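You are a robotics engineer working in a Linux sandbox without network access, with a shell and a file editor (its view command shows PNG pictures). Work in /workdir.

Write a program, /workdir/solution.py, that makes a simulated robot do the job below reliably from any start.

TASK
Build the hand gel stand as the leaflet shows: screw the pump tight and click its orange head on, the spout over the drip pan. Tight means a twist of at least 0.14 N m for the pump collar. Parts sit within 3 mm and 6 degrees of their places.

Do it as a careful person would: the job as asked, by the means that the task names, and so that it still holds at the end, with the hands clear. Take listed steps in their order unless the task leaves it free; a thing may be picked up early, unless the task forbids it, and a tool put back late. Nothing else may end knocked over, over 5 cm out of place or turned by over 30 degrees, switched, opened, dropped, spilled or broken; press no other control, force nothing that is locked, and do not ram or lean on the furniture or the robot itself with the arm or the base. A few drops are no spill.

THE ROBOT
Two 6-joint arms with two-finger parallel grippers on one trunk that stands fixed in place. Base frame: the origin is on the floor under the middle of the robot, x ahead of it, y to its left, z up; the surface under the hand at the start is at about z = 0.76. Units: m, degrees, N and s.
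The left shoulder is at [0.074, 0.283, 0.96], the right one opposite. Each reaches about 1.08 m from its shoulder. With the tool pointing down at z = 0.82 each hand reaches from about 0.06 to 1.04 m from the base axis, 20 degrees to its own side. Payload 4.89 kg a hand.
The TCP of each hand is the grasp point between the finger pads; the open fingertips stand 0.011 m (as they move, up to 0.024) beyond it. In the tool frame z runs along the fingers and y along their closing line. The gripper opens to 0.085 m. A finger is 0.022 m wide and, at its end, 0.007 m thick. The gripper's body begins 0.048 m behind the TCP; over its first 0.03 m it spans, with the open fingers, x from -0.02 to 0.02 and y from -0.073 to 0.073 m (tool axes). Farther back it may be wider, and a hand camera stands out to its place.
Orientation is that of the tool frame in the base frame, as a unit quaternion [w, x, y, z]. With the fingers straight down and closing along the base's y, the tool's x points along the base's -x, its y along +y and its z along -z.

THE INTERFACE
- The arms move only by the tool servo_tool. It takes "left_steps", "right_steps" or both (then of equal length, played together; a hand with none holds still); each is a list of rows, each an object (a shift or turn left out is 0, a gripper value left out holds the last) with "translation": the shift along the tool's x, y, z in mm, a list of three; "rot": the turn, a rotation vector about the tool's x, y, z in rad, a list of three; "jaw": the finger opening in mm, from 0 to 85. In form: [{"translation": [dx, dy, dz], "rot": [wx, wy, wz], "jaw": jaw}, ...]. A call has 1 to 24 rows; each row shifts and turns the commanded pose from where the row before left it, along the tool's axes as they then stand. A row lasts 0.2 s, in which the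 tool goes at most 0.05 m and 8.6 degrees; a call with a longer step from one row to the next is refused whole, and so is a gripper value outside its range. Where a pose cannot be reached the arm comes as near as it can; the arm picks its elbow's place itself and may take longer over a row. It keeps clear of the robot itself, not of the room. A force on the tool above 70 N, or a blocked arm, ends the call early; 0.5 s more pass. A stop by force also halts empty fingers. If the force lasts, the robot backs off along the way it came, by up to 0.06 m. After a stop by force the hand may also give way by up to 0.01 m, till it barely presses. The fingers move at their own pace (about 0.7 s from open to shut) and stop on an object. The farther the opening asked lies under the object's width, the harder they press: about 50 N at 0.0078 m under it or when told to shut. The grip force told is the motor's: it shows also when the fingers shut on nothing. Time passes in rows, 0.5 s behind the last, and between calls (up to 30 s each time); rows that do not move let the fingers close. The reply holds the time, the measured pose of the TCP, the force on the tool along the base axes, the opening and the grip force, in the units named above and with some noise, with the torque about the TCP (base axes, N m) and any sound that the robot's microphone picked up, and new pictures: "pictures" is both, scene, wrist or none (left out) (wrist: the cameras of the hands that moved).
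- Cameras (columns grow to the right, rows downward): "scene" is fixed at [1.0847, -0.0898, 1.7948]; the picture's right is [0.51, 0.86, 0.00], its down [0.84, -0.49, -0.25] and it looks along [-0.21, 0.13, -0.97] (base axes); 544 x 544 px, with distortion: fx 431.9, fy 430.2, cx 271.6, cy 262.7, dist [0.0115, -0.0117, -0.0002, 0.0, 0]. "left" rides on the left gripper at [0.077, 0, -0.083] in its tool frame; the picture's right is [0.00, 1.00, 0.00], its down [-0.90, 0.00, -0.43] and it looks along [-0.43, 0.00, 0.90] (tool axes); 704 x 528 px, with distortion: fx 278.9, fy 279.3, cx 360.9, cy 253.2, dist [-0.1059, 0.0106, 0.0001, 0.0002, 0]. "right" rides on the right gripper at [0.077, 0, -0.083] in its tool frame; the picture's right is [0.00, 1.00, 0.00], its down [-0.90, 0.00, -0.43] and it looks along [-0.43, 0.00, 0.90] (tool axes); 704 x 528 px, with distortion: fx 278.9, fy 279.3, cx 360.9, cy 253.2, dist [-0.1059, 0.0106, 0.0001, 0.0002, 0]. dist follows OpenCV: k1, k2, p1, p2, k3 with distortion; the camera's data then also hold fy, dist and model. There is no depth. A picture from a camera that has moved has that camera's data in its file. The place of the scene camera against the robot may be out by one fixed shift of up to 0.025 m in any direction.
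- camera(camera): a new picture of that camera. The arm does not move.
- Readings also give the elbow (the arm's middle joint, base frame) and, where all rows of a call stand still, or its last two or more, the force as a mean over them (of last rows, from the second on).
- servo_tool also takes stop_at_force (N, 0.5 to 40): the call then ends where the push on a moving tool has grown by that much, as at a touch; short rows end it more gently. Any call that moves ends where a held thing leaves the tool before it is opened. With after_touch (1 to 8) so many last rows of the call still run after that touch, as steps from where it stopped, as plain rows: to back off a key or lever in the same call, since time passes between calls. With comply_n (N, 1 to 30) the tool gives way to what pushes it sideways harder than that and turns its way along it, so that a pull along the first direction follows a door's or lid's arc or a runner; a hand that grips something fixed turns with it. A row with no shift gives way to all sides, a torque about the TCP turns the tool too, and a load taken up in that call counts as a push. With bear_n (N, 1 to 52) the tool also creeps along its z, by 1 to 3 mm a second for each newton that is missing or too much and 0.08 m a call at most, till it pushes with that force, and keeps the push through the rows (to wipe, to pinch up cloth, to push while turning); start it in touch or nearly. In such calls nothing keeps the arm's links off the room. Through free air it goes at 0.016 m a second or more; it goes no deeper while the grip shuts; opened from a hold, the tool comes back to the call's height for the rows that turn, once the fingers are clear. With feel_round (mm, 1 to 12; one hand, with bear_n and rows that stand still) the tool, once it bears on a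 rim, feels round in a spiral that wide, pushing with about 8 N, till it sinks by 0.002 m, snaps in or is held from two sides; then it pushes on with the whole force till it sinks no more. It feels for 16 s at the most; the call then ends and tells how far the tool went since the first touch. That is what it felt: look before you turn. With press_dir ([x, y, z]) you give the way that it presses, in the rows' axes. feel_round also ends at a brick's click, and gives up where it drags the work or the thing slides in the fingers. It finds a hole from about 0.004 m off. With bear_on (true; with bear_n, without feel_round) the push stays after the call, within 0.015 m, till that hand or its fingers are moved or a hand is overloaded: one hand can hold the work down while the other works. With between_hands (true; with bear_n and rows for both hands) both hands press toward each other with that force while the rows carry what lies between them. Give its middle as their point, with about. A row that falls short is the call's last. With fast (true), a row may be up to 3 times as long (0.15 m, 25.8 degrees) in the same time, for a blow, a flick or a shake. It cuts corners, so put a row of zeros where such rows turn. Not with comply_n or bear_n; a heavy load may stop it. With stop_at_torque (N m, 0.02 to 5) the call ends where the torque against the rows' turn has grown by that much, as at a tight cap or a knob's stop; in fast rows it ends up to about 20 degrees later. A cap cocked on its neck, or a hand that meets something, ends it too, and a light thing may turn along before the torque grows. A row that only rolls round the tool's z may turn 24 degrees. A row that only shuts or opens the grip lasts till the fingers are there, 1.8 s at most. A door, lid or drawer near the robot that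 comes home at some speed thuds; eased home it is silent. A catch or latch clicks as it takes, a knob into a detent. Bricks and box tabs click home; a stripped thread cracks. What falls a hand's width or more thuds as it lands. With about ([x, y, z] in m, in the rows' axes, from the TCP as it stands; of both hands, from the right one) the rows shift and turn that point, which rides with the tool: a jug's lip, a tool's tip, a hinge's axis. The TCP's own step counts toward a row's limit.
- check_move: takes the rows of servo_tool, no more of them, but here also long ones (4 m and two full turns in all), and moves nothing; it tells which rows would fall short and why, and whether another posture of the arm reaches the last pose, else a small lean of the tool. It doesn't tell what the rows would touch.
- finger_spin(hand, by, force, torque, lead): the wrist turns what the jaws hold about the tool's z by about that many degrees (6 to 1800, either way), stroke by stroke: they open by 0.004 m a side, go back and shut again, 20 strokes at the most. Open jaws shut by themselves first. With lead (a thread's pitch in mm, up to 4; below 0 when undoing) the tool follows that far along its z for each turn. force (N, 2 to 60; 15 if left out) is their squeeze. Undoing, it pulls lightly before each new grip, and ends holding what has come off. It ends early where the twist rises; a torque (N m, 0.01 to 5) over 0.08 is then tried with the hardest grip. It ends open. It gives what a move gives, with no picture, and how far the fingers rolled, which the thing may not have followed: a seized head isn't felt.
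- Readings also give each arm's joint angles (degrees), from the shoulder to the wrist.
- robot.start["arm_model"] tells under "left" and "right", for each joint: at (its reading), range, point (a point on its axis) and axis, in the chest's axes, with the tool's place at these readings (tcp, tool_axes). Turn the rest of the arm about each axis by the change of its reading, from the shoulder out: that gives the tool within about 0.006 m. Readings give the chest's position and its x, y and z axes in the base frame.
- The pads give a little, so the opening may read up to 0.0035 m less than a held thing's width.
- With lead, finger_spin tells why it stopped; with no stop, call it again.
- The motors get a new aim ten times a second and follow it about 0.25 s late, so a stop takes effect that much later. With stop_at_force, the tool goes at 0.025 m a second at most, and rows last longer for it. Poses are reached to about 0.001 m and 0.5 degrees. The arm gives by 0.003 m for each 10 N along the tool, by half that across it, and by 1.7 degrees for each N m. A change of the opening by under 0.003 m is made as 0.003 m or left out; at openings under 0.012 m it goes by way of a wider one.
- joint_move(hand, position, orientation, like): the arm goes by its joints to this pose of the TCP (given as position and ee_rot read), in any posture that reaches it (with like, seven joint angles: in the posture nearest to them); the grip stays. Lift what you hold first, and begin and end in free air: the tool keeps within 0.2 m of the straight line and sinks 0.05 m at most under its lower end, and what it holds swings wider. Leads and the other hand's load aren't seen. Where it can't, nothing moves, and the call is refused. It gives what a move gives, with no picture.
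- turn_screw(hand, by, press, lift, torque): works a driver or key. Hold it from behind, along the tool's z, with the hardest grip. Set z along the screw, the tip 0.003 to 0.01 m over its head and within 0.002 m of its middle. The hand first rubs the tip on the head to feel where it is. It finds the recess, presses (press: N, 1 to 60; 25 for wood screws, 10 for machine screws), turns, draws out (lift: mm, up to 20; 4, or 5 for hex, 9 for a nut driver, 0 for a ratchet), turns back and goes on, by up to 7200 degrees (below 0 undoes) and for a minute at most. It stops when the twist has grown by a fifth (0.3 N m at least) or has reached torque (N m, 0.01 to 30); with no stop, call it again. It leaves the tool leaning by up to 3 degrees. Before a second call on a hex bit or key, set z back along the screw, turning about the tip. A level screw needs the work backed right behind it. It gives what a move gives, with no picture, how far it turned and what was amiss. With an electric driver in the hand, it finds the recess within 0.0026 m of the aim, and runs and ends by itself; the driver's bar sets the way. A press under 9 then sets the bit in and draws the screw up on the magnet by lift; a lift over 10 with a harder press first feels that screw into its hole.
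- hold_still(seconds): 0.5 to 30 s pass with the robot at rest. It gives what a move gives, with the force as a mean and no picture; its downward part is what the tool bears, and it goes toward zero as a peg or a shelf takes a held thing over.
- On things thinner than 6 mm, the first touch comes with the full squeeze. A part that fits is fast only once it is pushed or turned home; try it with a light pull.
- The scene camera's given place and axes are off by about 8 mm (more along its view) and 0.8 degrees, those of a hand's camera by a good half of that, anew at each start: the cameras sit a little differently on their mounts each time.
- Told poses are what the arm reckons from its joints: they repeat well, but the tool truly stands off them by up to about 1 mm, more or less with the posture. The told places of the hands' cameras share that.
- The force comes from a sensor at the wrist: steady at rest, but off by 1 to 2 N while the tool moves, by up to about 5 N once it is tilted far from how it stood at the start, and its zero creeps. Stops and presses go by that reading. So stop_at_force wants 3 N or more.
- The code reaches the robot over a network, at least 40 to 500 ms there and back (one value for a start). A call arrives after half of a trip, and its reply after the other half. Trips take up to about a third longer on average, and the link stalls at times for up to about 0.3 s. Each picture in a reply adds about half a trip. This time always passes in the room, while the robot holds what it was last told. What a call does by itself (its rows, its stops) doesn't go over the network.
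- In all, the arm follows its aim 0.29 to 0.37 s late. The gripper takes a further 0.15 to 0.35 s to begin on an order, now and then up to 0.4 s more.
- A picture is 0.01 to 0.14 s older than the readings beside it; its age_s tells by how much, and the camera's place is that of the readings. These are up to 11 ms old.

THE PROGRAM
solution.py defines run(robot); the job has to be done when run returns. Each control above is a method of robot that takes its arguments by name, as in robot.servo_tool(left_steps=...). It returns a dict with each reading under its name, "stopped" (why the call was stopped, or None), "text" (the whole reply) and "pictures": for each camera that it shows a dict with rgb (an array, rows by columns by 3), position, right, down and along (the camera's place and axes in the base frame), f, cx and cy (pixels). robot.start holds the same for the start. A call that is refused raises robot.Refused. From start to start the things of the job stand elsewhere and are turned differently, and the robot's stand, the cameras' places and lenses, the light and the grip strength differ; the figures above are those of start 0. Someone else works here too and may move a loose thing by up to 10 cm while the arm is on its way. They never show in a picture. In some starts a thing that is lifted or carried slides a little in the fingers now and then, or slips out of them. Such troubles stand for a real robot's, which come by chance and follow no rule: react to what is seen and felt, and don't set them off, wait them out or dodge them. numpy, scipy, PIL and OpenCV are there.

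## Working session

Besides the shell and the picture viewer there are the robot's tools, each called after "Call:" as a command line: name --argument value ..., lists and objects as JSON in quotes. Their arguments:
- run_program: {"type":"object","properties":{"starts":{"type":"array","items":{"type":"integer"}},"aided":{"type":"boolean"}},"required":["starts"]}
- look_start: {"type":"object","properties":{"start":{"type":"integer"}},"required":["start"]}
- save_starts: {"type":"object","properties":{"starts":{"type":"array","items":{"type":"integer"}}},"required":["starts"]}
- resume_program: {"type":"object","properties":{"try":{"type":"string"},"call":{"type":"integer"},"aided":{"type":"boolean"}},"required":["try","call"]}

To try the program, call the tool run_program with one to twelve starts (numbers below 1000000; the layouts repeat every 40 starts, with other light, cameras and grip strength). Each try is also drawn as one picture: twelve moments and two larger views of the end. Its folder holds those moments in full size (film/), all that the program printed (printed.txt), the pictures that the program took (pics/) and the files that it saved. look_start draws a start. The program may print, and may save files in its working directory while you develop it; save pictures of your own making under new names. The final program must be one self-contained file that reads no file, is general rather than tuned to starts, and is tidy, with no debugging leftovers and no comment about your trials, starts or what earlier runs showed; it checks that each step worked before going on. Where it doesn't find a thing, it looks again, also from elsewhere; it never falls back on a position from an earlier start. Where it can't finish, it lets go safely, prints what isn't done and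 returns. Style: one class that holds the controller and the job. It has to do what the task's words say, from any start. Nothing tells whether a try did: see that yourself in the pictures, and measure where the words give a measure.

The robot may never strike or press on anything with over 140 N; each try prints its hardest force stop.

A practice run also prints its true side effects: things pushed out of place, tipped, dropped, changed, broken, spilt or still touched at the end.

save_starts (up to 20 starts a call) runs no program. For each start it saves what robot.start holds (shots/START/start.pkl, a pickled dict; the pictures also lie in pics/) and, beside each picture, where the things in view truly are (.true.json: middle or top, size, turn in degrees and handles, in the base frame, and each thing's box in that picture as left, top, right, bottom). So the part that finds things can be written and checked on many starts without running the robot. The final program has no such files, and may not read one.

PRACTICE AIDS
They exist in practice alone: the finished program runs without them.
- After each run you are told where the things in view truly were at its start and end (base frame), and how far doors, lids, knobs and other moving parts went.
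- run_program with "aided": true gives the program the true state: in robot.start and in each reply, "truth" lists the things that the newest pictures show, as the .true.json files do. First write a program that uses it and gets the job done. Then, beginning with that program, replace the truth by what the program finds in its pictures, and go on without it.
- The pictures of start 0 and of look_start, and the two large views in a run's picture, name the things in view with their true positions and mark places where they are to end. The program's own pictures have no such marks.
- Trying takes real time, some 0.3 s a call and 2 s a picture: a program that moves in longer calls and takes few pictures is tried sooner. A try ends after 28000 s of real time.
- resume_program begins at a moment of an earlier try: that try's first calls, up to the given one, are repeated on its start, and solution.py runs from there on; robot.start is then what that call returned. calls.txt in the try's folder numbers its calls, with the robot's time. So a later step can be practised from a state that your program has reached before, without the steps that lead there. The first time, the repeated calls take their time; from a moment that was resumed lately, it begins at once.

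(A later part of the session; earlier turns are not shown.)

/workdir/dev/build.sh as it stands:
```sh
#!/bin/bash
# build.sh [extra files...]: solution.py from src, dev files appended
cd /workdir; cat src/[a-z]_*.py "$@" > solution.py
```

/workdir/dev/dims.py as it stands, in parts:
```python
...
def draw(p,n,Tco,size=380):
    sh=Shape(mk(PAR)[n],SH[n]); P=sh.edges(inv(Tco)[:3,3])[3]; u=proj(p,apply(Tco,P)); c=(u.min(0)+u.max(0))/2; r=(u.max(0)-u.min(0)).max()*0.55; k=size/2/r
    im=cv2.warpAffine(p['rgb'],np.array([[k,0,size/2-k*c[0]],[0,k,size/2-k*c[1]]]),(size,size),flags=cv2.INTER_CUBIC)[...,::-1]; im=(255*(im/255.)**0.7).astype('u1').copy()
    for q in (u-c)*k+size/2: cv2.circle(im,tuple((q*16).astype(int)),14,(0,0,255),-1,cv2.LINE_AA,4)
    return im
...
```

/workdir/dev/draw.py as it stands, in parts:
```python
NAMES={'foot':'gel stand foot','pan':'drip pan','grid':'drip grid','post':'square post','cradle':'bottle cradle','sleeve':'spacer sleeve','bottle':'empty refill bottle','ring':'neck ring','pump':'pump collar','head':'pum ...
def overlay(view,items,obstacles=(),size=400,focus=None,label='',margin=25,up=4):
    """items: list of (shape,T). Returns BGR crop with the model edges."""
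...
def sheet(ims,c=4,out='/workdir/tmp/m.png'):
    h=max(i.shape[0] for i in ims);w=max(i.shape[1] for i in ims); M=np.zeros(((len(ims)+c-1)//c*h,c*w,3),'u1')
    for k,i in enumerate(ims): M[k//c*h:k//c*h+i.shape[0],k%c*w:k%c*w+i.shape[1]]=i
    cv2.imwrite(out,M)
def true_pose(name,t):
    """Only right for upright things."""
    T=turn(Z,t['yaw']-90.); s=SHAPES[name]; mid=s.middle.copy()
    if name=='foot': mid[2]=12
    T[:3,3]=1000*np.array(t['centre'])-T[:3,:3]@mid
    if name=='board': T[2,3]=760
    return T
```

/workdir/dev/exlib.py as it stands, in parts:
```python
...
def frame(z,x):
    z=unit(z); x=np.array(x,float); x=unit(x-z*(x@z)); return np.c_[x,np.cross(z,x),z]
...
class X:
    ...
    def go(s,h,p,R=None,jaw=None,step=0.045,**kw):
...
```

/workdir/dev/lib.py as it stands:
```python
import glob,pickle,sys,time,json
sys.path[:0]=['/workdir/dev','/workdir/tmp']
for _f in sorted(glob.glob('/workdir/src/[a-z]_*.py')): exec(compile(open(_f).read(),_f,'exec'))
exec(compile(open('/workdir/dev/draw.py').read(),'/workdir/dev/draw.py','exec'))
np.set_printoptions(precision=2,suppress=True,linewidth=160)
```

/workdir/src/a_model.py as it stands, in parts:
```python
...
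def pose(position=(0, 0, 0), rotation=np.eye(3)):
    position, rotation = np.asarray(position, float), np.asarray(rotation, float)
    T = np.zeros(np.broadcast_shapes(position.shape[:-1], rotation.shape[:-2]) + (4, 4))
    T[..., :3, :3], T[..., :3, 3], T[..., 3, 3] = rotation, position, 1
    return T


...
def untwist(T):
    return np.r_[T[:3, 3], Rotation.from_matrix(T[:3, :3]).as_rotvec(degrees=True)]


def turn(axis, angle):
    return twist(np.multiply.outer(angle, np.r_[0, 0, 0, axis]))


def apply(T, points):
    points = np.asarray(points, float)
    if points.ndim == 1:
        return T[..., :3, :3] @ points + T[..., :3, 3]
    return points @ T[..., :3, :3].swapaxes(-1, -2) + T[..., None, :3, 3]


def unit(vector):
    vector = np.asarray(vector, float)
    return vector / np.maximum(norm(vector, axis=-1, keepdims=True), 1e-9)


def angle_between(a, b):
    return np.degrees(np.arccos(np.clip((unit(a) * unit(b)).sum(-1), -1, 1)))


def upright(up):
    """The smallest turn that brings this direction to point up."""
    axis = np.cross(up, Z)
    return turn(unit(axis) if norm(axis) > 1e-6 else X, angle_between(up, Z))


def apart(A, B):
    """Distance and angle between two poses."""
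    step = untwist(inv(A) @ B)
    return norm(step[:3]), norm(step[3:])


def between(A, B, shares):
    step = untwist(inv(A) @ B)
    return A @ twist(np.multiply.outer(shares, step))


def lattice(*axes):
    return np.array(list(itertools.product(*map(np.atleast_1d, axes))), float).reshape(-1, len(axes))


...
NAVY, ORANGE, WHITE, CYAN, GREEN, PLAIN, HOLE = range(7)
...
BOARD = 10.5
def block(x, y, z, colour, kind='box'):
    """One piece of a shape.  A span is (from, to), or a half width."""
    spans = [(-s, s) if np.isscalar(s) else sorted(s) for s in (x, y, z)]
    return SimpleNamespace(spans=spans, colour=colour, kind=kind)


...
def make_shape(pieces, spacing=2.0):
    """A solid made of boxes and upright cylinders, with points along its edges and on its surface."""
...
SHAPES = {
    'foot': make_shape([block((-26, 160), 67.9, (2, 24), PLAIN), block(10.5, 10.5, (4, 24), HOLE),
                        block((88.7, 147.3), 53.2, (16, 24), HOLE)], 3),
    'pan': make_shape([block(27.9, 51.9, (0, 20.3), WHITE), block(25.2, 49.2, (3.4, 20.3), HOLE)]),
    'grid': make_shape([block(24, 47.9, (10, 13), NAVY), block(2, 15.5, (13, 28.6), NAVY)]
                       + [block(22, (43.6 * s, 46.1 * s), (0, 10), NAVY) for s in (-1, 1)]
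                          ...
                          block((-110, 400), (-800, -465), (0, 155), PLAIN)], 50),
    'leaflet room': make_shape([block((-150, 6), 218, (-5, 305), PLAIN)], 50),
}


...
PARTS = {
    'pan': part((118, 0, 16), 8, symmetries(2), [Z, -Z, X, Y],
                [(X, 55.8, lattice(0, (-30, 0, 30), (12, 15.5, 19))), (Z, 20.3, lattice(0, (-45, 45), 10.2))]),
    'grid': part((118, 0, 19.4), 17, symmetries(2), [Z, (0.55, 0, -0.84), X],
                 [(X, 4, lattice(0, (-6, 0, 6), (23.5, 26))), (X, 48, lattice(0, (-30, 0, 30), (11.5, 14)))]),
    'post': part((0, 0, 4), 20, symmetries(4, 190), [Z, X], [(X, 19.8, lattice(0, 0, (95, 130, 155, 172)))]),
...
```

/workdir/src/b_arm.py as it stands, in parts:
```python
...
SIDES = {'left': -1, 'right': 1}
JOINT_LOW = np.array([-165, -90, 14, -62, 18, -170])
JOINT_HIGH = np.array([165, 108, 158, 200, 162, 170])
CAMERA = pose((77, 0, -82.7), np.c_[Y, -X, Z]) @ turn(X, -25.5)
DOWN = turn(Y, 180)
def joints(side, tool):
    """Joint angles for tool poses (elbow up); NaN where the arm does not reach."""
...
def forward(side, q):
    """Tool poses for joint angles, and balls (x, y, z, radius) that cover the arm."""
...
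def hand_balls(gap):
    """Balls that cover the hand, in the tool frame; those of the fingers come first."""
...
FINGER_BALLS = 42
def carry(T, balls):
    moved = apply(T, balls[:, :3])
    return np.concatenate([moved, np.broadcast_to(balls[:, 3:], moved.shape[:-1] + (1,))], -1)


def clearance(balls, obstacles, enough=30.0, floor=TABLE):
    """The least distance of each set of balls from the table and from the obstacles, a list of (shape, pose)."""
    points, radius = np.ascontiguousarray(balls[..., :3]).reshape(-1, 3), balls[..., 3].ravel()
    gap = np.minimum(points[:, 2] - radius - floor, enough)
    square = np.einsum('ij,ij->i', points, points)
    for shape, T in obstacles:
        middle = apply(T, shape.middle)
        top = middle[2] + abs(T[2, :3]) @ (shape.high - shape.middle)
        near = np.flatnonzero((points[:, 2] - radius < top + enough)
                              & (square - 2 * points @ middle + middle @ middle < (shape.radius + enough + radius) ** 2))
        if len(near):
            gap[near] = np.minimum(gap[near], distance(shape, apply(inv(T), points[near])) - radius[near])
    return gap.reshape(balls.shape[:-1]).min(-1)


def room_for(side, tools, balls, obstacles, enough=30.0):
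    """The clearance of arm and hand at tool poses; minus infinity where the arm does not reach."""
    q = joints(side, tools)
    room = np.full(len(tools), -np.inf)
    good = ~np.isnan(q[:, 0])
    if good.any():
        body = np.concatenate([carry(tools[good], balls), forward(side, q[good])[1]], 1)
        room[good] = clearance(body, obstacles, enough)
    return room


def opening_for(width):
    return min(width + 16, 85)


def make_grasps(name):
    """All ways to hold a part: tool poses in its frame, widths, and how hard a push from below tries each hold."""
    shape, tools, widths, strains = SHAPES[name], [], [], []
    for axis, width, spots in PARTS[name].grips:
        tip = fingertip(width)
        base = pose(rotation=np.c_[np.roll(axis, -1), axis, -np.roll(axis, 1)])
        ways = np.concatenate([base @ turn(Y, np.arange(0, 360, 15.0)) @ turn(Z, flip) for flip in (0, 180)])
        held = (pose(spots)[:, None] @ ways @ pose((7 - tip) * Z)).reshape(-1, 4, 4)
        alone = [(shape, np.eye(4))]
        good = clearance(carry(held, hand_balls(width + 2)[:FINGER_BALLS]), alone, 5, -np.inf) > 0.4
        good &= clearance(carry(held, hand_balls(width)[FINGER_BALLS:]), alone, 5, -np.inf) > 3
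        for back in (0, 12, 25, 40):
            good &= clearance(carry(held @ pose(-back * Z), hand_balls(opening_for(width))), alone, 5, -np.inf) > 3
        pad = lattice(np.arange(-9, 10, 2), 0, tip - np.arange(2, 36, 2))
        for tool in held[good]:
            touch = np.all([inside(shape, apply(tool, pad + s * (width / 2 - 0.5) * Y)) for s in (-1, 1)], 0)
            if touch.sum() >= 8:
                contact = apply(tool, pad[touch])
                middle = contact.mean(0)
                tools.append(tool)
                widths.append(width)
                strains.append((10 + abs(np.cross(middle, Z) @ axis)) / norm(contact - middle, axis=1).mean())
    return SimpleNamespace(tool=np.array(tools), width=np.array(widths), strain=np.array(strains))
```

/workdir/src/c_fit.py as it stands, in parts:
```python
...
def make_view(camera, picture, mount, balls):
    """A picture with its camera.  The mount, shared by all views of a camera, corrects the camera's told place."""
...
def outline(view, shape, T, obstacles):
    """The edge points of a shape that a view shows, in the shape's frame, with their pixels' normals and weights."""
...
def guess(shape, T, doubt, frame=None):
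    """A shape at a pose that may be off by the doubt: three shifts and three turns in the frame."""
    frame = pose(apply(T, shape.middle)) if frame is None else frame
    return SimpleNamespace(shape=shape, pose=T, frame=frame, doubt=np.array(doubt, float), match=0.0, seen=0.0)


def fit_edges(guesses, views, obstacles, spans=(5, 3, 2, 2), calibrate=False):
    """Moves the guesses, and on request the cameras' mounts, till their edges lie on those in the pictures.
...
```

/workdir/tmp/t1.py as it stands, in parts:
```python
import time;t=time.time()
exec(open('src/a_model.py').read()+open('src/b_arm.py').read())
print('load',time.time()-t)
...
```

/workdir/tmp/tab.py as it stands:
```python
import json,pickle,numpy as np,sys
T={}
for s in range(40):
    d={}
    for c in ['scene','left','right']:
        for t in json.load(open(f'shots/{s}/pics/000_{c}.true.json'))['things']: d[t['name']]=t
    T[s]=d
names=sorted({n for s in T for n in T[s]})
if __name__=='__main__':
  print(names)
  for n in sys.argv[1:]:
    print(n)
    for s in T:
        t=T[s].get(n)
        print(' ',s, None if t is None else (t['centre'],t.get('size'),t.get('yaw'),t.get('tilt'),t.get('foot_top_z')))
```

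```bash
cd /workdir; python - <<'EOF'
s=open('src/b_arm.py').read()
s=s.replace('''    """The least distance of each set of balls from the table and from the obstacles, a list of (shape, pose)."""''','''    """The distance of each ball from the table and from the obstacles, a list of (shape, pose)."""''')
s=s.replace("return gap.reshape(balls.shape[:-1]).min(-1)","return gap.reshape(balls.shape[:-1])")
s=s.replace('''    """The clearance of arm and hand at tool poses; minus infinity where the arm does not reach."""
    q = joints(side, tools)
    room = np.full(len(tools), -np.inf)
    good = ~np.isnan(q[:, 0])
    if good.any():
        body = np.concatenate([carry(tools[good], balls), forward(side, q[good])[1]], 1)
        room[good] = clearance(body, obstacles, enough)
    return room
''','''    """The clearance of the fingers and that of all the rest at tool poses; none where the arm does not reach."""
    q = joints(side, tools)
    room = np.zeros((len(tools), 2))
    good = ~np.isnan(q[:, 0])
    if good.any():
        gaps = clearance(np.concatenate([carry(tools[good], balls), forward(side, q[good])[1]], 1), obstacles, enough)
        room[good] = np.c_[gaps[:, :FINGER_BALLS].min(1), gaps[:, FINGER_BALLS:].min(1)]
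    return room
''')
s=s.replace("alone, 5, -np.inf) > 0.4","alone, 5, -np.inf).min(1) > 0.4").replace("alone, 5, -np.inf) > 3","alone, 5, -np.inf).min(1) > 3")
s=s.replace("""            good &= clearance(carry(held @ pose(-back * Z), hand_balls(opening_for(width))), alone, 5, -np.inf).min(1) > 3
""","""            coming = carry(held @ pose(-back * Z), hand_balls(opening_for(width)))
            good &= clearance(coming, alone, 5, -np.inf).min(1) > 3
""")
open('src/b_arm.py','w').write(s)
EOF
cat > src/m_move.py <<'EOF'


# --------------------------------------------------------------------------------------------------------- job
STAND_OFF = 50.0
LIFT = 45.0


class GelStand:
    """The controller and the job.  A step that fails raises RuntimeError."""

    def __init__(self, robot):
        self.robot, self.state = robot, dict(robot.start)
        self.mounts = {camera: np.zeros(6) for camera in ('scene', 'left', 'right')}
        self.grasps = {name: make_grasps(name) for name in PARTS}
        self.things = {}
        self.built = []
        self.held = None
        self.random = np.random.default_rng(0)

    # ------------------------------------------------------------------------------------------------ readings
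    def command(self, control, **arguments):
        reply = getattr(self.robot, control)(**arguments)
        self.state.update(reply)
        return reply

    def tool(self, side):
        rotation = Rotation.from_quat(np.roll(self.state[side + '_ee_rot'], -1)).as_matrix()
        return pose(1000 * np.array(self.state[side + '_position']), rotation)

    def angles(self, side):
        return np.delete(self.state[side + '_joint angles'], 2)

    def gap(self, side):
        return float(np.clip(1000 * self.state[side + '_finger_gap'], 0, 85))

    def force(self, side):
        return np.array(self.state.get(side + '_mean force') or self.state[side + '_wrist_force'])

    def load(self, side):
        """Balls that cover the hand and what it holds, in the tool frame."""
        balls = hand_balls(self.gap(side))
        if self.held and self.held.side == side:
            return np.r_[balls, carry(self.held.pose, SHAPES[self.held.name].balls)]
        return balls

    def scenery(self, *without):
        """The known things, as (shape, pose), with the held one where it is now."""
        things = dict(self.things)
        if self.held:
            things[self.held.name] = self.tool(self.held.side) @ self.held.pose
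        return [(SHAPES[name], T) for name, T in things.items() if name not in without]

    def obstacles(self, side, *without):
        """All that an arm has to keep clear of."""
        found = [(SHAPES[name], T) for name, T in self.things.items() if name not in without]
        found += [(SHAPES[room], self.things[name])
                  for name, room in (('board', 'beside'), ('leaflet', 'leaflet room')) if name in self.things]
        return found + [(SHAPES['hand room'], self.tool(other)) for other in SIDES if other != side]

    # -------------------------------------------------------------------------------------------------- motion
    def follow(self, side, path, jaw=None, rest=3, **options):
        """Moves the tool through poses, a row for each, and lets it come to rest.  Tells what stopped it."""
        path = [self.tool(side), *path]
        steps = [untwist(inv(a) @ b) for a, b in zip(path, path[1:])] + [np.zeros(6)] * rest
        rows = [{'translation': step[:3].tolist(), 'rot': np.radians(step[3:]).tolist()} for step in steps]
        if jaw is not None:
            rows[0]['jaw'] = float(jaw)
        for first in range(0, len(rows), 24):
            reply = self.command('servo_tool', **{side + '_steps': rows[first:first + 24]}, **options)
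            if reply['stopped']:
                return reply['stopped']
        return None

    def line(self, side, goal, step=20.0, **options):
        length, angle = apart(self.tool(side), goal)
        count = int(max(length / step, angle / 6)) + 1
        return self.follow(side, between(self.tool(side), goal, np.arange(1, count + 1) / count), **options)

    def settle(self, side, goal, within=0.5):
        for _ in range(3):
            length, angle = apart(self.tool(side), goal)
            if length < within and angle < 0.7 * within:
                break
            self.line(side, goal)

    def set_jaw(self, side, opening):
        self.follow(side, [], jaw=opening, rest=3)

    def route(self, side, goal):
        """A free way for the arm to a tool pose: straight pieces in joint space, by way of higher poses."""
        ends = np.array([self.tool(side), goal])
        inward = unit((np.array([60, -420 * SIDES[side], 0]) - ends[:, :3, 3]) * (1, 1, 0))
        vias = [pose(up * Z + back * inward) @ ends for up in (50, 110, 190, 280) for back in (0, 120)]
        vias += [ends @ pose(-60 * Z), pose(lattice((450, 650), (-250, 0, 250), 1200)) @ DOWN]
        nodes = np.r_[[self.angles(side), joints(side, goal)], joints(side, np.concatenate(vias))]
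        if np.isnan(nodes[1, 0]):
            raise RuntimeError('a pose is out of reach')
        balls, obstacles = self.load(side), self.obstacles(side)

        def probe(q):
            tools, arm = forward(side, q)
            return tools, clearance(np.concatenate([carry(tools, balls), arm], 1), obstacles).min(1)

        at_ends = probe(nodes[:2])[1]
        for wanted, extra in ((22, 0), (12, 20), (5, 40)):
            strays = nodes[self.random.integers(0, 2, extra)] + self.random.normal(0, 1, (extra, 6)) * (15, 12, 15, 30, 25, 60)
            q = np.r_[nodes, np.clip(strays - (0, 12, 0, 0, 0, 0), JOINT_LOW, JOINT_HIGH)]
            q = q[~np.isnan(q[:, 0])]
            q = q[(probe(q)[1] > wanted) | (np.arange(len(q)) < 2)]
            lengths = norm((q[:, None] - q) * (2, 2, 1.5, 1, 1, 0.5), axis=2) + 8
            pieces = {}
            while True:
                total, before = dijkstra(lengths, indices=0, return_predecessors=True)
                if np.isinf(total[1]):
                    break
                way = [1]
                while way[0]:
                    way.insert(0, before[way[0]])
                for a, b in zip(way, way[1:]):
                    if (a, b) not in pieces:
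                        count = int(abs((q[a] - q[b]) * (1, 1, 0.8, 0.5, 0.5, 0.3)).max() / 0.6) + 2
                        tools, room = pieces[a, b] = probe(np.linspace(q[a], q[b], count))
                        away = norm(tools[:, None, :3, 3] - ends[:, :3, 3], axis=2)
                        if (room < np.minimum((at_ends - 1.5 + 0.15 * away).min(1), wanted)).any():
                            lengths[a, b] = lengths[b, a] = np.inf
                            break
                else:
                    return [pieces[pair] for pair in zip(way, way[1:])]
        raise RuntimeError('no free way for the arm')

    def travel(self, side, goal, jaw=None):
        """Takes the tool to a pose along a free way, the slower the nearer it comes to things."""
        path = []
        for tools, room in self.route(side, goal):
            steps = inv(tools[:-1]) @ tools[1:]
            turned = np.degrees(Rotation.from_matrix(steps[:, :3, :3]).magnitude())
            pace = np.clip(room[1:] / 30, 0.3, 1)
            effort = np.r_[0, np.cumsum(np.maximum(norm(steps[:, :3, 3], axis=1) / 42, turned / 7.5) / pace + 1e-6)]
            marks = np.interp(np.linspace(0, effort[-1], int(effort[-1]) + 2)[1:], effort, np.arange(len(tools)))
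            for mark in marks:
                k = min(int(mark), len(steps) - 1)
                path.append(between(tools[k], tools[k + 1], mark - k))
            path.append(tools[-1])
        stopped = self.follow(side, path, jaw, rest=2)
        if stopped or apart(self.tool(side), goal)[0] > 12:
            raise RuntimeError(f'the {side} arm did not get through: {stopped}')

    def park(self, side):
        goal = pose((400, -560 * SIDES[side], 1200)) @ DOWN
        if apart(self.tool(side), goal)[0] > 20:
            self.travel(side, goal)

    def use(self, side):
        """Gives an arm the room above the table."""
        for other in SIDES:
            if other != side:
                self.park(other)
EOF
cat > src/n_look.py <<'EOF'

    # -------------------------------------------------------------------------------------------------- looking
    def view_of(self, camera, picture):
        balls = [np.r_[carry(self.tool(side), hand_balls(self.gap(side))),
                       forward(side, self.angles(side))[1]] for side in SIDES]
        return make_view(camera, picture, self.mounts[camera], np.concatenate(balls))

    def look(self, camera):
        return self.view_of(camera, self.robot.camera(camera=camera)['pictures'][camera])

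    def around(self, point, distances):
        """Tool poses from which a hand's camera looks at a point."""
        ways = [DOWN] + [turn(Z, a) @ turn(Y, tilt) @ DOWN for tilt in (25, 45, 60) for a in range(0, 360, 30)]
        cameras = np.array(ways)[:, None] @ turn(Z, np.arange(0, 360, 45.0))
        return np.concatenate([(pose(point) @ cameras @ pose(-far * Z) @ turn(X, -16) @ inv(CAMERA)).reshape(-1, 4, 4)
                               for far in distances])

    def best_view(self, side, name, tools, taken=(), spot=None):
        """Of these tool poses the one that best shows a thing, or a spot of it, and from a new side."""
        shape, T, balls = SHAPES[name], self.things[name], self.load(side)
        tools = tools[(tools[:, 2, 2] < -0.1)]
        room = room_for(side, tools, balls, self.obstacles(side)).min(1)
        tools = tools[room > min(20, max(room.max(initial=0) - 3, 4))]
        if not len(tools):
            return None
        cameras, middle = tools @ CAMERA, apply(T, shape.middle if spot is None else spot)
        merit = -abs((joints(side, tools) - self.angles(side)) * (1, 1, 1, 1, 1, 0.5)).max(1) / 400
        merit -= (angle_between(tools[:, :3, 2], -Z) / 100) ** 2
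        if taken:
            old = np.array([view.told for view in taken])
            aside = angle_between(cameras[:, None, :3, 3] - middle, old[:, :3, 3] - middle)
            rolled = angle_between(cameras[:, None, :3, 0], old[:, :3, 0])
            merit += (0.7 * np.minimum(aside / 45, 1) + 0.4 * np.minimum(rolled / 90, 1)).min(1)
        order = np.argsort(-merit)[:40]
        view, seen = self.view_of(side, self.robot.start['pictures'][side]), []
        for tool in tools[order]:
            view.told, view.balls = tool @ CAMERA, carry(tool, balls)
            points, _, weights = outline(view, shape, T, [(SHAPES[n], P) for n, P in self.things.items() if n != name])
            seen.append(weights.sum() if spot is None else weights @ np.exp(-norm(points - spot, axis=1) / 25))
        return tools[order[np.argmax(merit[order] + np.array(seen) / (max(seen) + 1e-6))]]

    def inspect(self, side, name, count, distances=(190, 250), spot=None):
        """Takes pictures of a thing from several sides."""
        views = []
        tools = self.around(apply(self.things[name], SHAPES[name].middle if spot is None else spot), distances)
        for _ in range(count):
            goal = self.best_view(side, name, tools, views, spot)
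            if goal is not None:
                self.travel(side, goal)
                views.append(self.look(side))
        return views

    def calibrate(self):
        """Measures the foot, the board and how the cameras sit, from close pictures of the foot."""
        views = []
        for side in SIDES:
            self.use(side)
            views += self.inspect(side, 'foot', 6, (200, 270))
        guesses = [guess(SHAPES[name], self.things[name], (5, 5, 0.2, 0.05, 0.05, 2)) for name in ('foot', 'board')]
        fit_edges(guesses, views, self.scenery('foot', 'board'), (10, 7, 5, 3, 2, 2), calibrate=True)
        self.things.update(foot=guesses[0].pose, board=guesses[1].pose)
        return guesses
EOF
cat > src/p_plan.py <<'EOF'

    # ------------------------------------------------------------------------------------------------ planning
    def seat(self, name):
        return self.things['foot'] @ PARTS[name].seat

    def rate(self, name, T, rise):
        """What each grasp of a part at this pose costs each arm, and the tool poses that go with the costs."""
        grasps = self.grasps[name]
        tools = (T @ PARTS[name].same)[:, None] @ grasps.tool
        costs, chosen = [], []
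        for side in SIDES:
            obstacles = self.obstacles(side, name)
            room = np.where(((tools[..., 2, 2] < 0.05) & (abs(tools[..., 2, 1]) < 0.45))[..., None], (12.0, 30.0), 0)
            for width in np.unique(grasps.width):
                shut, wide = hand_balls(width), hand_balls(opening_for(width))
                checks = [(0, 0, shut), (0, 0, wide), (0, STAND_OFF, wide), (0, STAND_OFF / 2, wide)]
                checks += [(up, 0, shut) for up in np.arange(rise + LIFT, 5, -22)]
                for up, back, balls in checks:
                    open_ = (room > (1.8, 4)).all(-1) & (grasps.width == width)
                    room[open_] = np.minimum(room[open_], room_for(
                        side, pose(up * Z) @ tools[open_] @ pose(-back * Z), balls, obstacles))
            q = joints(side, tools)
            cost = (angle_between(tools[..., :3, 2], -Z) / 40) ** 2 + ((6, 16) / np.maximum(room, 0.1)).sum(-1)
            cost += (25 / q[..., 2]) ** 2 + ((q[..., 4] - 90) / 65) ** 4 + (q[..., 5] / 170) ** 4
            cost = np.where((room > (1.8, 4)).all(-1), cost, np.inf)
            costs.append(cost.min(0))
            chosen.append(tools[cost.argmin(0), np.arange(cost.shape[1])])
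        return SimpleNamespace(cost=np.array(costs), tool=np.array(chosen))

    def resting_places(self, name):
        """Free poses on the board in which to put a part down and take it anew."""
        shape, board, others = SHAPES[name], self.things['board'], self.scenery(name)
        spots = apply(board, lattice(np.linspace(-100, 100, 7), np.linspace(-285, 285, 16), BOARD))
        rings = np.multiply.outer(np.arange(10, 130, 12), turn(Z, np.arange(0, 360, 12.0))[:, :3, 0])
        probes = spots[:, None, None] + rings + 15 * Z
        free = clearance(np.pad(probes, [(0, 0)] * 3 + [(0, 1)]), others).min(2) > 13
        merit = np.cumprod(free, 1).sum(1) - norm(spots[:, :2] - (700, 0), axis=1) / 120
        places = []
        for _ in range(3):
            spot = spots[merit.argmax()]
            merit[norm(spots - spot, axis=1) < 130] = -np.inf
            for up, yaw in itertools.product(PARTS[name].rests, range(0, 360, 45)):
                T = turn(Z, yaw) @ upright(up)
                T = pose(spot - apply(T, shape.middle) * (1, 1, 0) - apply(T, shape.edge)[:, 2].min() * Z) @ T
                if clearance(carry(pose(15 * Z) @ T, shape.balls), others).min() > 10:
                    places.append(T)
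        return places

    def plan(self, name):
        """The next leg of a part's way to its seat: the arm, the grasp, and the pose in which to let go."""
        nodes = [self.rate(name, self.things[name], 0), self.rate(name, self.seat(name), PARTS[name].rise)]
        strain = self.grasps[name].strain
        if (nodes[0].cost + nodes[1].cost + strain).min() > 22:
            nodes += [self.rate(name, T, 0) for T in self.resting_places(name)]
        legs = {(a, b): nodes[a].cost + nodes[b].cost + strain * (1 if b == 1 else 0.3)
                for a in range(len(nodes)) for b in range(1, len(nodes))}
        lengths = np.full((len(nodes), len(nodes)), np.inf)
        for pair, costs in legs.items():
            lengths[pair] = costs.min() + 6
        total, before = dijkstra(lengths, indices=0, return_predecessors=True)
        if np.isinf(total[1]):
            raise RuntimeError(f'no way to take the {name} and fit it')
        stop = 1
        while before[stop]:
            stop = before[stop]
        arm, k = np.unravel_index(legs[0, stop].argmin(), legs[0, stop].shape)
        grasp = self.grasps[name].tool[k]
        return SimpleNamespace(name=name, side=list(SIDES)[arm], width=self.grasps[name].width[k], final=stop == 1,
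                               start=nodes[0].tool[arm, k] @ inv(grasp), goal=nodes[stop].tool[arm, k] @ inv(grasp),
                               grasp=grasp, cost=total[1])
EOF
python - <<'EOF'
s=open('/workdir/src/a_model.py').read()
s=s.replace("""(-5, 305), PLAIN)], 50),
""","""(-5, 305), PLAIN)], 50),
    'hand room': make_shape([block((-80, 110), 90, (-330, 30), PLAIN)], 50),
""")
open('/workdir/src/a_model.py','w').write(s)
EOF
cat >> dev/draw.py <<'EOF'
def true_leaflet(t):
    # frame: origin at the middle of the sheet's lower edge, z up the sheet, x out of its face
    T=pose(np.r_[1000*np.array(t['centre'][:2]),760])@turn(Z,t['yaw']-90.)
    return T@pose((96.5,0,0))@turn(Y,-27.)
def rough_pose(name,t):
    if name=='leaflet': return true_leaflet(t)
    T=true_pose(name,t)
    if t['tilt']>45:
        T=turn(Z,t['yaw']-90.)@turn(Y if name=='sign' else X,float(t['tilt'])); T[:3,3]=1000*np.array(t['centre'])-T[:3,:3]@SHAPES[name].middle
    return T
EOF
cat > tmp/t3.py <<'EOF'
exec(open('/workdir/dev/lib.py').read())
from tab import T as TR
for s in map(int,sys.argv[1:]):
    st=pickle.load(open(f'shots/{s}/start.pkl','rb'))
    J=GelStand(SimpleNamespace(start=st))
    for side in SIDES: J.state[side+'_position']=[.4,-.56*SIDES[side],1.2]
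    J.things={n:rough_pose(n,TR[s][NAMES[n]]) for n in NAMES if NAMES[n] in TR[s]}
    if 'board' not in J.things or 'foot' not in J.things: print(s,'skip'); continue
    out=f'{s}: '
    for n in PARTS:
        if n in J.things:
            t=time.time()
            try:
                p=J.plan(n); a=p.start@p.grasp; b=p.goal@p.grasp
                out+=f"{n} {p.side[0]}{'' if p.final else '*'} w{p.width:.0f} {angle_between(a[:3,2],-Z):.0f}/{angle_between(b[:3,2],-Z):.0f} c{p.cost-6:.0f}"+(f' t{time.time()-t:.0f}' if time.time()-t>1.5 else '')+'| '
            except RuntimeError as e: out+=f'{n} FAIL| '
        J.things[n]=J.seat(n)
    print(out,flush=True)
EOF
python tmp/t3.py 16 0 1 2 3
```

```text
Traceback (most recent call last):
  File "/workdir/tmp/t3.py", line 1, in <module>
    exec(open('/workdir/dev/lib.py').read())
    ~~~~^^^^^^^^^^^^^^^^^^^^^^^^^^^^^^^^^^^^
  File "<string>", line 3, in <module>
  File "/workdir/src/n_look.py", line 3
    def view_of(self, camera, picture):
IndentationError: unexpected indent
```

```bash
cd /workdir; cat > dev/lib.py <<'EOF'
import glob,pickle,sys,time,json
sys.path[:0]=['/workdir/dev','/workdir/tmp']
open('/workdir/tmp/all.py','w').write(''.join(open(_f).read() for _f in sorted(glob.glob('/workdir/src/[a-z]_*.py'))+['/workdir/dev/draw.py']))
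exec(compile(open('/workdir/tmp/all.py').read(),'/workdir/tmp/all.py','exec'))
np.set_printoptions(precision=2,suppress=True,linewidth=160)
EOF
time python tmp/t3.py 16 0 1 2 3
```

```text
16: pan l w56 0/0 c5| grid l w4 0/0 c6| post l w20 0/0 c4| cradle l w56 30/30 c12| sleeve l w27 30/30 c9| bottle r w48 15/15 c4| ring l w30 30/30 c9| pump r* w34 0/0 c19 t4| head r w28 0/0 c6| sign r w5 0/0 c4| 
0: pan r* w56 30/30 c19 t2| grid r* w4 0/0 c26| post l w20 0/0 c4| cradle FAIL| sleeve r w27 45/45 c10| bottle l w27 0/0 c5| ring l w30 30/30 c10| pump l* w34 0/0 c20 t3| head FAIL| sign l w5 0/0 c3| 
1 skip
2 skip
3: pan l w56 0/0 c5| grid l w4 0/0 c6| post l w20 15/15 c4| cradle l w56 30/30 c11| sleeve l w27 30/30 c9| bottle r w48 15/15 c4| ring r w30 30/30 c9| pump FAIL| head l w28 0/0 c7| sign r w5 30/30 c6| 
real	0m21.841s
user	0m31.228s
sys	0m0.443s
```

```bash
cd /workdir; sed -i "s/view, seen = self.view_of(side, self.robot.start\['pictures'\]\[side\]), \[\]/view, seen = self.view_of(side, self.lenses[side]), []/" src/n_look.py
sed -i "s/^        self.things = {}$/        self.lenses = robot.start['pictures']\n        self.things = {}/" src/m_move.py
cat > dev/lab.py <<'EOF'

import pickle,time,os,sys
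np.set_printoptions(precision=2,suppress=True,linewidth=200)
class Counter:
    def __init__(s,r): s.r=r; s.n=0; s.start=r.start; s.Refused=r.Refused; s.truth={}
    def __getattr__(s,k):
        def f(**kw):
            out=getattr(s.r,k)(**kw); s.n+=1
            for t in out.get('truth') or []: s.truth[t['name']]=t
            return out
        return f
class Lab(GelStand):
    def __init__(s,robot):
        robot=Counter(robot)
        if os.path.exists('/workdir/dev/resume.txt') and robot.start['clock']>0:
            d=pickle.load(open(open('/workdir/dev/resume.txt').read().strip(),'rb'))
            robot.n=d.pop('n'); s.__dict__.update(d); s.robot=robot; s.grasps={n:make_grasps(n) for n in PARTS}; s.resumed=True
        else:
            super().__init__(robot); s.resumed=False
        for t in robot.start.get('truth') or []: robot.truth[t['name']]=t
        s.ims=[]
    def mark(s,tag):
        d={k:v for k,v in s.__dict__.items() if k not in('robot','grasps','ims')}; d['n']=s.robot.n
        pickle.dump(d,open(f'state_{tag}.pkl','wb')); print('MARK',tag,'call',s.robot.n,'t',s.state['clock'])
    def err(s,name,T):
        t=s.robot.truth.get(NAMES[name])
        return None if not t else (apply(T,SHAPES[name].middle)-1000*np.array(t['centre'])).round(1)
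    def show(s,view,items,label,obst=()):
        s.ims.append(overlay(view,items,obst,label=label,size=360,focus=items[:1]))
    def flush(s,n='dbg'):
        for k in range(0,len(s.ims),20): sheet(s.ims[k:k+20],5,f'{n}{k//20}.png')
    def rel(s,side,ref): return untwist(inv(pose(ref[:3,3]))@s.tool(side)@inv(pose(rotation=ref[:3,:3])))
    def log(s,side,ref,tag=''):
        print(f'  {tag} d',s.rel(side,ref),'F',s.force(side),'M',s.state[side+'_ft_torque'],'gap',round(s.gap(side),1),s.state[side+'_finger_force'],s.state['stopped'] or '',s.state.get('sound') or s.state.get('sounds') or '')
    def cheat(s):
        s.things={n:rough_pose(n,s.robot.truth[NAMES[n]]) for n in NAMES if NAMES[n] in s.robot.truth}
    def locate(s,side,name):
        views=s.inspect(side,name,2); g=guess(SHAPES[name],s.things[name],(5,5,3,6,6,6))
        fit_edges([g],views,s.scenery(name),(8,5,3,2,2)); s.things[name]=g.pose
        print('locate',name,round(g.match,2),int(g.seen),s.err(name,g.pose),'tilt',angle_between(g.pose[:3,2],Z).round(2),'z',g.pose[2,3].round(2))
        return views
    def pick(s,name,squeeze=2.5):
        leg=s.plan(name); side=leg.side; s.use(side); views=s.locate(side,name); leg=s.plan(name)
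        if leg.side!=side: side=leg.side; s.use(side)
        print('leg',name,side,leg.final,leg.width,untwist(leg.grasp))
        s.set_jaw(side,opening_for(leg.width)); s.travel(side,leg.start@leg.grasp@pose(-STAND_OFF*Z))
        v=s.look(side); g=guess(SHAPES[name],leg.start,(2,2,2,2,2,2)); fit_edges([g],views+[v],s.scenery(name),(3,2,2))
        tool=g.pose@leg.grasp
        s.line(side,tool@pose(-12*Z)); s.log(side,tool,'near'); s.line(side,tool,step=3,stop_at_force=6); s.log(side,tool,'at')
        s.settle(side,tool); s.log(side,tool,'settled')
        G=inv(s.tool(side))@g.pose
        s.set_jaw(side,leg.width-squeeze); s.log(side,tool,'shut')
        s.held=SimpleNamespace(side=side,name=name,pose=G); del s.things[name]
        s.line(side,pose(LIFT*Z)@s.tool(side),step=10); s.log(side,tool,'lifted')
        s.leg=leg; s.in_hand(leg)
        return leg
    def in_hand(s,leg,tag='hand'):
        side=leg.side; v=s.look(side); tool=s.tool(side)
        g=guess(SHAPES[leg.name],tool@s.held.pose,(1.5,1,1.5,1,3,1),tool); fit_edges([g],[v],s.scenery(leg.name),(6,4,3,2,2))
        G=inv(tool)@g.pose; print(' ',tag,round(g.match,2),int(g.seen),'vs nominal',untwist(G@leg.grasp),'vs last',untwist(G@inv(s.held.pose))); s.held.pose=G
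        s.show(v,[(g.shape,g.pose)],leg.name+' '+tag)
        return v
    def refit(s,side,mate,spot,tool,count=2):
        views=[]
        tools=pose(lattice((-50,0,50),(-50,0,50),(15,45)))@tool
        for _ in range(count):
            goal=s.best_view(side,mate,tools,views,np.array(spot,float)); s.travel(side,goal); views.append(s.look(side))
        g=guess(SHAPES[mate],s.things[mate],(2,2,.3,2,2,2) if mate!='foot' else (2,2,.2,.05,.05,1),s.things[mate]); fit_edges([g],views,s.scenery(mate),(6,4,3,2,2))
        print('  mate',mate,round(g.match,2),int(g.seen),'moved',untwist(inv(s.things[mate])@g.pose),'vs seat',untwist(inv(s.seat(mate))@g.pose) if mate!='foot' else ''); s.things[mate]=g.pose
        for v in views: s.show(v,[(g.shape,g.pose)],'mate '+mate,s.scenery(mate))
    def let_go(s,leg):
        side=leg.side; T=s.tool(side)@s.held.pose
        s.set_jaw(side,opening_for(leg.width)); s.things[leg.name]=T; s.held=None
        s.line(side,s.tool(side)@pose(-STAND_OFF*Z),step=12)
    def check(s,side,name):
        T=s.things[name]; same=T@PARTS[name].same; s.things[name]=same[np.argmin([sum(apart(x,s.seat(name))) for x in same])]
        views=s.locate(side,name); print('  CHECK',name,untwist(inv(s.seat(name))@s.things[name])); s.show(views[0],[(SHAPES[name],s.things[name])],'check '+name,s.scenery(name))
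MATES={'pan':('foot',(118,0,24)),'grid':('pan',(0,0,20)),'post':('foot',(0,0,24)),'cradle':('post',(0,0,190)),'sleeve':('post',(0,0,190)),'bottle':('cradle',(56,0,30)),'ring':('post',(0,0,190)),'pump':('bottle',(0,0,110)),'head':('pump',(0,0,40)),'sign':('post',(0,0,190))}
def approach(J,leg):
    name,side=leg.name,leg.side; mate,spot=MATES[name]; rise=PARTS[name].rise
    twin=inv(J.seat(name))@leg.goal
    J.refit(side,mate,spot,pose((rise+10)*Z)@leg.goal@inv(J.held.pose)); J.in_hand(leg,'again')
    seat=J.seat(name) if mate=='foot' else J.things[mate]@inv(PARTS[mate].seat)@PARTS[name].seat
    tool=seat@twin@inv(J.held.pose); at=lambda h:pose(h*seat[:3,2])@tool
    J.travel(side,at(rise+20)); J.line(side,at(rise+4),step=5); J.settle(side,at(rise+4),0.3); J.log(side,at(rise),'above')
    return at,rise
EOF
cat > dev/x1.py <<'EOF'
def run(robot):
    J=Lab(robot)
    try:
        J.cheat()
        for side in SIDES: J.line(side,pose((0,0,1200-J.tool(side)[2,3]))@J.tool(side),step=40)
        g=J.calibrate(); print(J.mounts,[(x.match,x.seen) for x in g],J.err('foot',J.things['foot']))
        J.mark('cal')
        for name in ('pan','grid','post'):
            leg=J.pick(name); side=leg.side; at,rise=approach(J,leg); J.mark('above_'+name)
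            J.line(side,at(rise-3),step=0.7,stop_at_force=3); J.log(side,at(0),'enter'); print(J.state['text'] if name=='pan' else '')
            if not J.state['stopped']:
                J.line(side,at(2),step=2,stop_at_force=5); J.log(side,at(0),'slide')
                J.line(side,at(-4),step=0.7,stop_at_force=5); J.log(side,at(0),'home'); print(J.state['text'][-300:])
            J.follow(side,[]); J.log(side,at(0),'rest')
            J.follow(side,[pose(2*Z)@J.tool(side)]); J.log(side,at(0),'up2')
            J.follow(side,[pose(-2*Z)@J.tool(side)]); J.log(side,at(0),'down2')
            J.mark('in_'+name)
            J.let_go(leg); J.check(side,name); J.mark('done_'+name)
    finally: J.flush()
EOF
dev/build.sh dev/draw.py dev/lab.py dev/x1.py
```

```text
(no output)
```

Call:
run_program --starts '[16]' --aided true

```text
start 16: the program crashed; ended at 79 s after 34 calls; force stops 0; side effects: none; picture: runs/008_start16/film.png
truly, at the start (base frame, m): drip pan middle [0.563, 0.221, 0.781], turned -76.0 degrees; drip grid middle [0.774, 0.229, 0.785], turned -19.0 degrees; square post middle [0.805, 0.13, 0.866], turned -90.0 degrees; bottle cradle middle [0.674, 0.129, 0.786], turned 108.0 degrees; spacer sleeve middle [0.795, 0.337, 0.788], turned 3.0 degrees; empty refill bottle middle [0.714, -0.152, 0.826], turned 134.0 degrees; neck ring middle [0.597, -0.284, 0.781], turned 145.0 degrees; hand gel sign middle [0.844, -0.285, 0.816], turned 18.0 degrees; pump collar middle [0.889, -0.133, 0.777], turned -96.0 degrees; pump head middle [0.507, -0.171, 0.769], turned -83.0 degrees; wet wipe pack middle [0.602, 0.509, 0.836], turned -7.0 degrees; gel stand foot middle [0.693, -0.02, 0.783], turned -90.0 degrees; green parts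 board middle [0.71, -0.02, 0.808], turned -90.0 degrees; wet wipe pack middle [0.708, 0.462, 0.785], turned -4.0 degrees; wet wipe pack middle [0.692, 0.565, 0.876], turned -87.0 degrees; wet wipe pack middle [0.434, 0.488, 0.785], turned -40.0 degrees
truly, at the end (base frame, m): drip pan middle [0.563, 0.221, 0.781], turned -76.0 degrees; drip grid middle [0.774, 0.229, 0.785], turned -19.0 degrees; square post middle [0.805, 0.13, 0.866], turned -90.0 degrees; bottle cradle middle [0.674, 0.129, 0.786], turned 108.0 degrees; spacer sleeve middle [0.795, 0.337, 0.788], turned 3.0 degrees; empty refill bottle middle [0.714, -0.152, 0.826], turned 134.0 degrees; neck ring middle [0.597, -0.284, 0.781], turned 145.0 degrees; hand gel sign middle [0.844, -0.285, 0.816], turned 18.0 degrees; pump collar middle [0.889, -0.133, 0.777], turned -96.0 degrees; pump head middle [0.507, -0.171, 0.769], turned -83.0 degrees; wet wipe pack middle [0.602, 0.509, 0.836], turned -7.0 degrees; wet wipe pack middle [0.434, 0.488, 0.785], turned -40.0 degrees; gel stand foot middle [0.693, -0.02, 0.783], turned -90.0 degrees; wet wipe pack middle [0.708, 0.462, 0.785], turned -4.0 degrees; green parts board middle [0.71, -0.02, 0.808], turned -90.0 degrees; travel wipe sachet middle [0.453, 0.538, 0.815], turned -78.0 degrees
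{'scene': array([0., 0., 0., 0., 0., 0.]), 'left': array([ 0.69,  0.38, -1.41,  0.05,  0.03, -0.36]), 'right': array([-4.76, -0.44, -6.01,  0.08, -0.06,  0.32])} [(np.float64(0.7805788055898811), np.float64(7718.337471735836)), (np.float64(0.8921202602576489), np.float64(2869.5015669037152))] [-0.3 -0.4  0.7]
MARK cal call 30 t 70.7
locate pan 0.89 1290 [-0.3 -0.3  0.5] tilt 0.24 z 771.35
Traceback (most recent call last):
  File "solution.py", line 948, in run
    leg=J.pick(name); side=leg.side; at,rise=approach(J,leg); J.mark('above_'+name)
  File "solution.py", line 898, in pick
    print('leg',name,side,leg.final,leg.width,untwist(leg.grasp))
                                              ~~~~~~~^^^^^^^^^^^
  File "solution.py", line 32, in untwist
    return np.r_[T[:3, 3], Rotation.from_matrix(T[:3, :3]).as_rotvec(degrees=True)]
                           ~~~~~~~~~~~~~~~~~~~~^^^^^^^^^^^
  File "scipy/spatial/transform/_rotation.pyx", line 1143, in scipy.spatial.transform._rotation.Rotation.from_matrix
ValueError: Non-positive determinant (left-handed or null coordinate frame) in rotation matrix 0: [[ 0.  1.  0.]
 [-1.  0.  0.]
 [-0.  0. -1.]].
```

```bash
cd /workdir; sed -i "s/axis, -np.roll(axis, 1)\])/axis, np.roll(axis, 1)])/" src/b_arm.py; python tmp/t3.py 16 0 3; dev/build.sh dev/draw.py dev/lab.py dev/x1.py
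```

```text
16: pan l w56 0/0 c5| grid l w4 0/0 c6| post l w20 0/0 c4| cradle l w56 30/30 c12| sleeve l w27 30/30 c9| bottle r w48 15/15 c4| ring l w30 30/30 c9| pump r* w34 0/0 c19 t4| head r w28 0/0 c6| sign r w5 0/0 c4| 
0: pan r* w56 30/30 c19 t2| grid r* w4 0/0 c26| post l w20 0/0 c4| cradle FAIL| sleeve r w27 45/45 c10| bottle l w27 0/0 c5| ring l w30 30/30 c10| pump l* w34 0/0 c20 t2| head FAIL| sign l w5 0/0 c3| 
3: pan l w56 0/0 c5| grid l w4 0/0 c6| post l w20 15/15 c4| cradle l w56 30/30 c11| sleeve l w27 30/30 c9| bottle r w48 15/15 c4| ring r w30 30/30 c9| pump FAIL| head l w28 0/0 c7| sign r w5 30/30 c6| 
```

Call:
run_program --starts '[16]' --aided true

```text
start 16: the program crashed; ended at 132 s after 66 calls; force stops 0; side effects: none; picture: runs/009_start16/film.png
truly, at the start (base frame, m): drip pan middle [0.563, 0.221, 0.781], turned -76.0 degrees; drip grid middle [0.774, 0.229, 0.785], turned -19.0 degrees; square post middle [0.805, 0.13, 0.866], turned -90.0 degrees; bottle cradle middle [0.674, 0.129, 0.786], turned 108.0 degrees; spacer sleeve middle [0.795, 0.337, 0.788], turned 3.0 degrees; empty refill bottle middle [0.714, -0.152, 0.826], turned 134.0 degrees; neck ring middle [0.597, -0.284, 0.781], turned 145.0 degrees; hand gel sign middle [0.844, -0.285, 0.816], turned 18.0 degrees; pump collar middle [0.889, -0.133, 0.777], turned -96.0 degrees; pump head middle [0.507, -0.171, 0.769], turned -83.0 degrees; wet wipe pack middle [0.602, 0.509, 0.836], turned -7.0 degrees; gel stand foot middle [0.693, -0.02, 0.783], turned -90.0 degrees; green parts board middle [0.71, -0.02, 0.808], turned -90.0 degrees; wet wipe pack middle [0.708, 0.462, 0.785], turned -4.0 degrees; wet wipe pack middle [0.692, 0.565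, 0.876], turned -87.0 degrees; wet wipe pack middle [0.434, 0.488, 0.785], turned -40.0 degrees
truly, at the end (base frame, m): drip pan middle [0.643, -0.02, 0.798], turned -90.0 degrees; drip grid middle [0.774, 0.229, 0.785], turned -19.0 degrees; square post middle [0.805, 0.13, 0.866], turned -90.0 degrees; bottle cradle middle [0.674, 0.129, 0.786], turned 108.0 degrees; spacer sleeve middle [0.795, 0.337, 0.788], turned 3.0 degrees; empty refill bottle middle [0.714, -0.152, 0.826], turned 134.0 degrees; neck ring middle [0.597, -0.284, 0.781], turned 145.0 degrees; hand gel sign middle [0.844, -0.285, 0.816], turned 18.0 degrees; pump collar middle [0.889, -0.133, 0.777], turned -96.0 degrees; pump head middle [0.507, -0.171, 0.769], turned -83.0 degrees; gel stand foot middle [0.693, -0.02, 0.783], turned -90.0 degrees; green parts board middle [0.71, -0.02, 0.808], turned -90.0 degrees; travel wipe sachet middle [0.453, 0.538, 0.815], turned -78.0 degrees; wet wipe pack middle [0.602, 0.509, 0.836], turned -7.0 degrees; wet wipe pack middle [0.434, 0.488, 0.785], turned -40.0 degrees; wet wipe pack middle [0.597, 0.648, 0.834], turned -165.0 degrees
torque: [0.05, 0.04, 0.01]
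left_finger_gap: 0.0852
left_finger_force: 0.0
left_joint angles: [-43.5, -19.3, 0.0, 97.3, 78.1, 90.1, -43.6]
left_elbow: [-0.0369, 0.3181, 1.361]
right_position: [0.6417, -0.0201, 0.8228]
right_ee_rot: [0.001, -0.707, 0.707, 0.006]
right_wrist_force: [0.3, 0.1, -0.4]
right_mean force: [0.06, 0.15, -0.37]
right_ft_torque: [0.0, 0.05, 0.01]
right_finger_gap: 0.0559
right_finger_force: 17.4
right_joint angles: [23.4, 39.6, 0.0, 85.0, 124.3, 89.4, -66.6]
right_elbow: [0.3059, -0.3059, 1.288]
right joints allow a turn about the tool's z of: [240.0, -100.0]
chest position: [0.0001, -0.0, 0.9601]
chest axes: [[1.0, 0.0, 0.0], [0.0, 1.0, 0.0], [0.0, 0.0, 1.0]]
  slide d [ 0.08 -0.16  2.14 -0.11 -0.08  0.08] F [0.22 0.15 0.16] M [-0.04, 0.07, 0.01] gap 55.9 17.2  
  home d [ 0.28  0.14  1.94 -0.03 -0.16  0.08] F [0.22 0.15 0.16] M [0.0, 0.01, 0.01] gap 55.9 18.0 stopped in row 6 (right hand): the force on the tool changed by as much as was asked; the commanded pose now lies on the row's line, as far along as the tool got 
ut the tool's z of: [240.0, -100.0]
chest position: [0.0001, -0.0, 0.9601]
chest axes: [[1.0, 0.0, 0.0], [0.0, 1.0, 0.0], [0.0, 0.0, 1.0]]
stopped in row 6 (right hand): the force on the tool changed by as much as was asked; the commanded pose now lies on the row's line, as far along as the tool got
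  rest d [ 0.28  0.14  1.94 -0.03 -0.16  0.08] F [0.12 0.11 0.28] M [0.05, -0.05, 0.0] gap 55.9 17.5  
  up2 d [ 0.38  0.34  3.74 -0.03 -0.16  0.08] F [-0.02  0.01 -0.3 ] M [0.03, 0.0, -0.01] gap 55.9 17.8  
  down2 d [ 0.48  0.14  1.84 -0.03 -0.16  0.08] F [0.08 0.24 0.56] M [-0.12, 0.09, -0.01] gap 55.9 17.3  
MARK in_pan call 60 t 121.7
locate pan 0.87 1229 [-0.7 -0.   0.4] tilt 0.38 z 788.29
  CHECK pan [-0.51 -0.54  1.53  0.28  0.26 -0.01]
MARK done_pan call 66 t 131.4
Traceback (most recent call last):
  File "solution.py", line 948, in run
    leg=J.pick(name); side=leg.side; at,rise=approach(J,leg); J.mark('above_'+name)
  File "solution.py", line 896, in pick
    leg=s.plan(name); side=leg.side; s.use(side); views=s.locate(side,name); leg=s.plan(name)
  File "solution.py", line 810, in plan
    raise RuntimeError(f'no way to take the {name} and fit it')
RuntimeError: no way to take the grid and fit it
```

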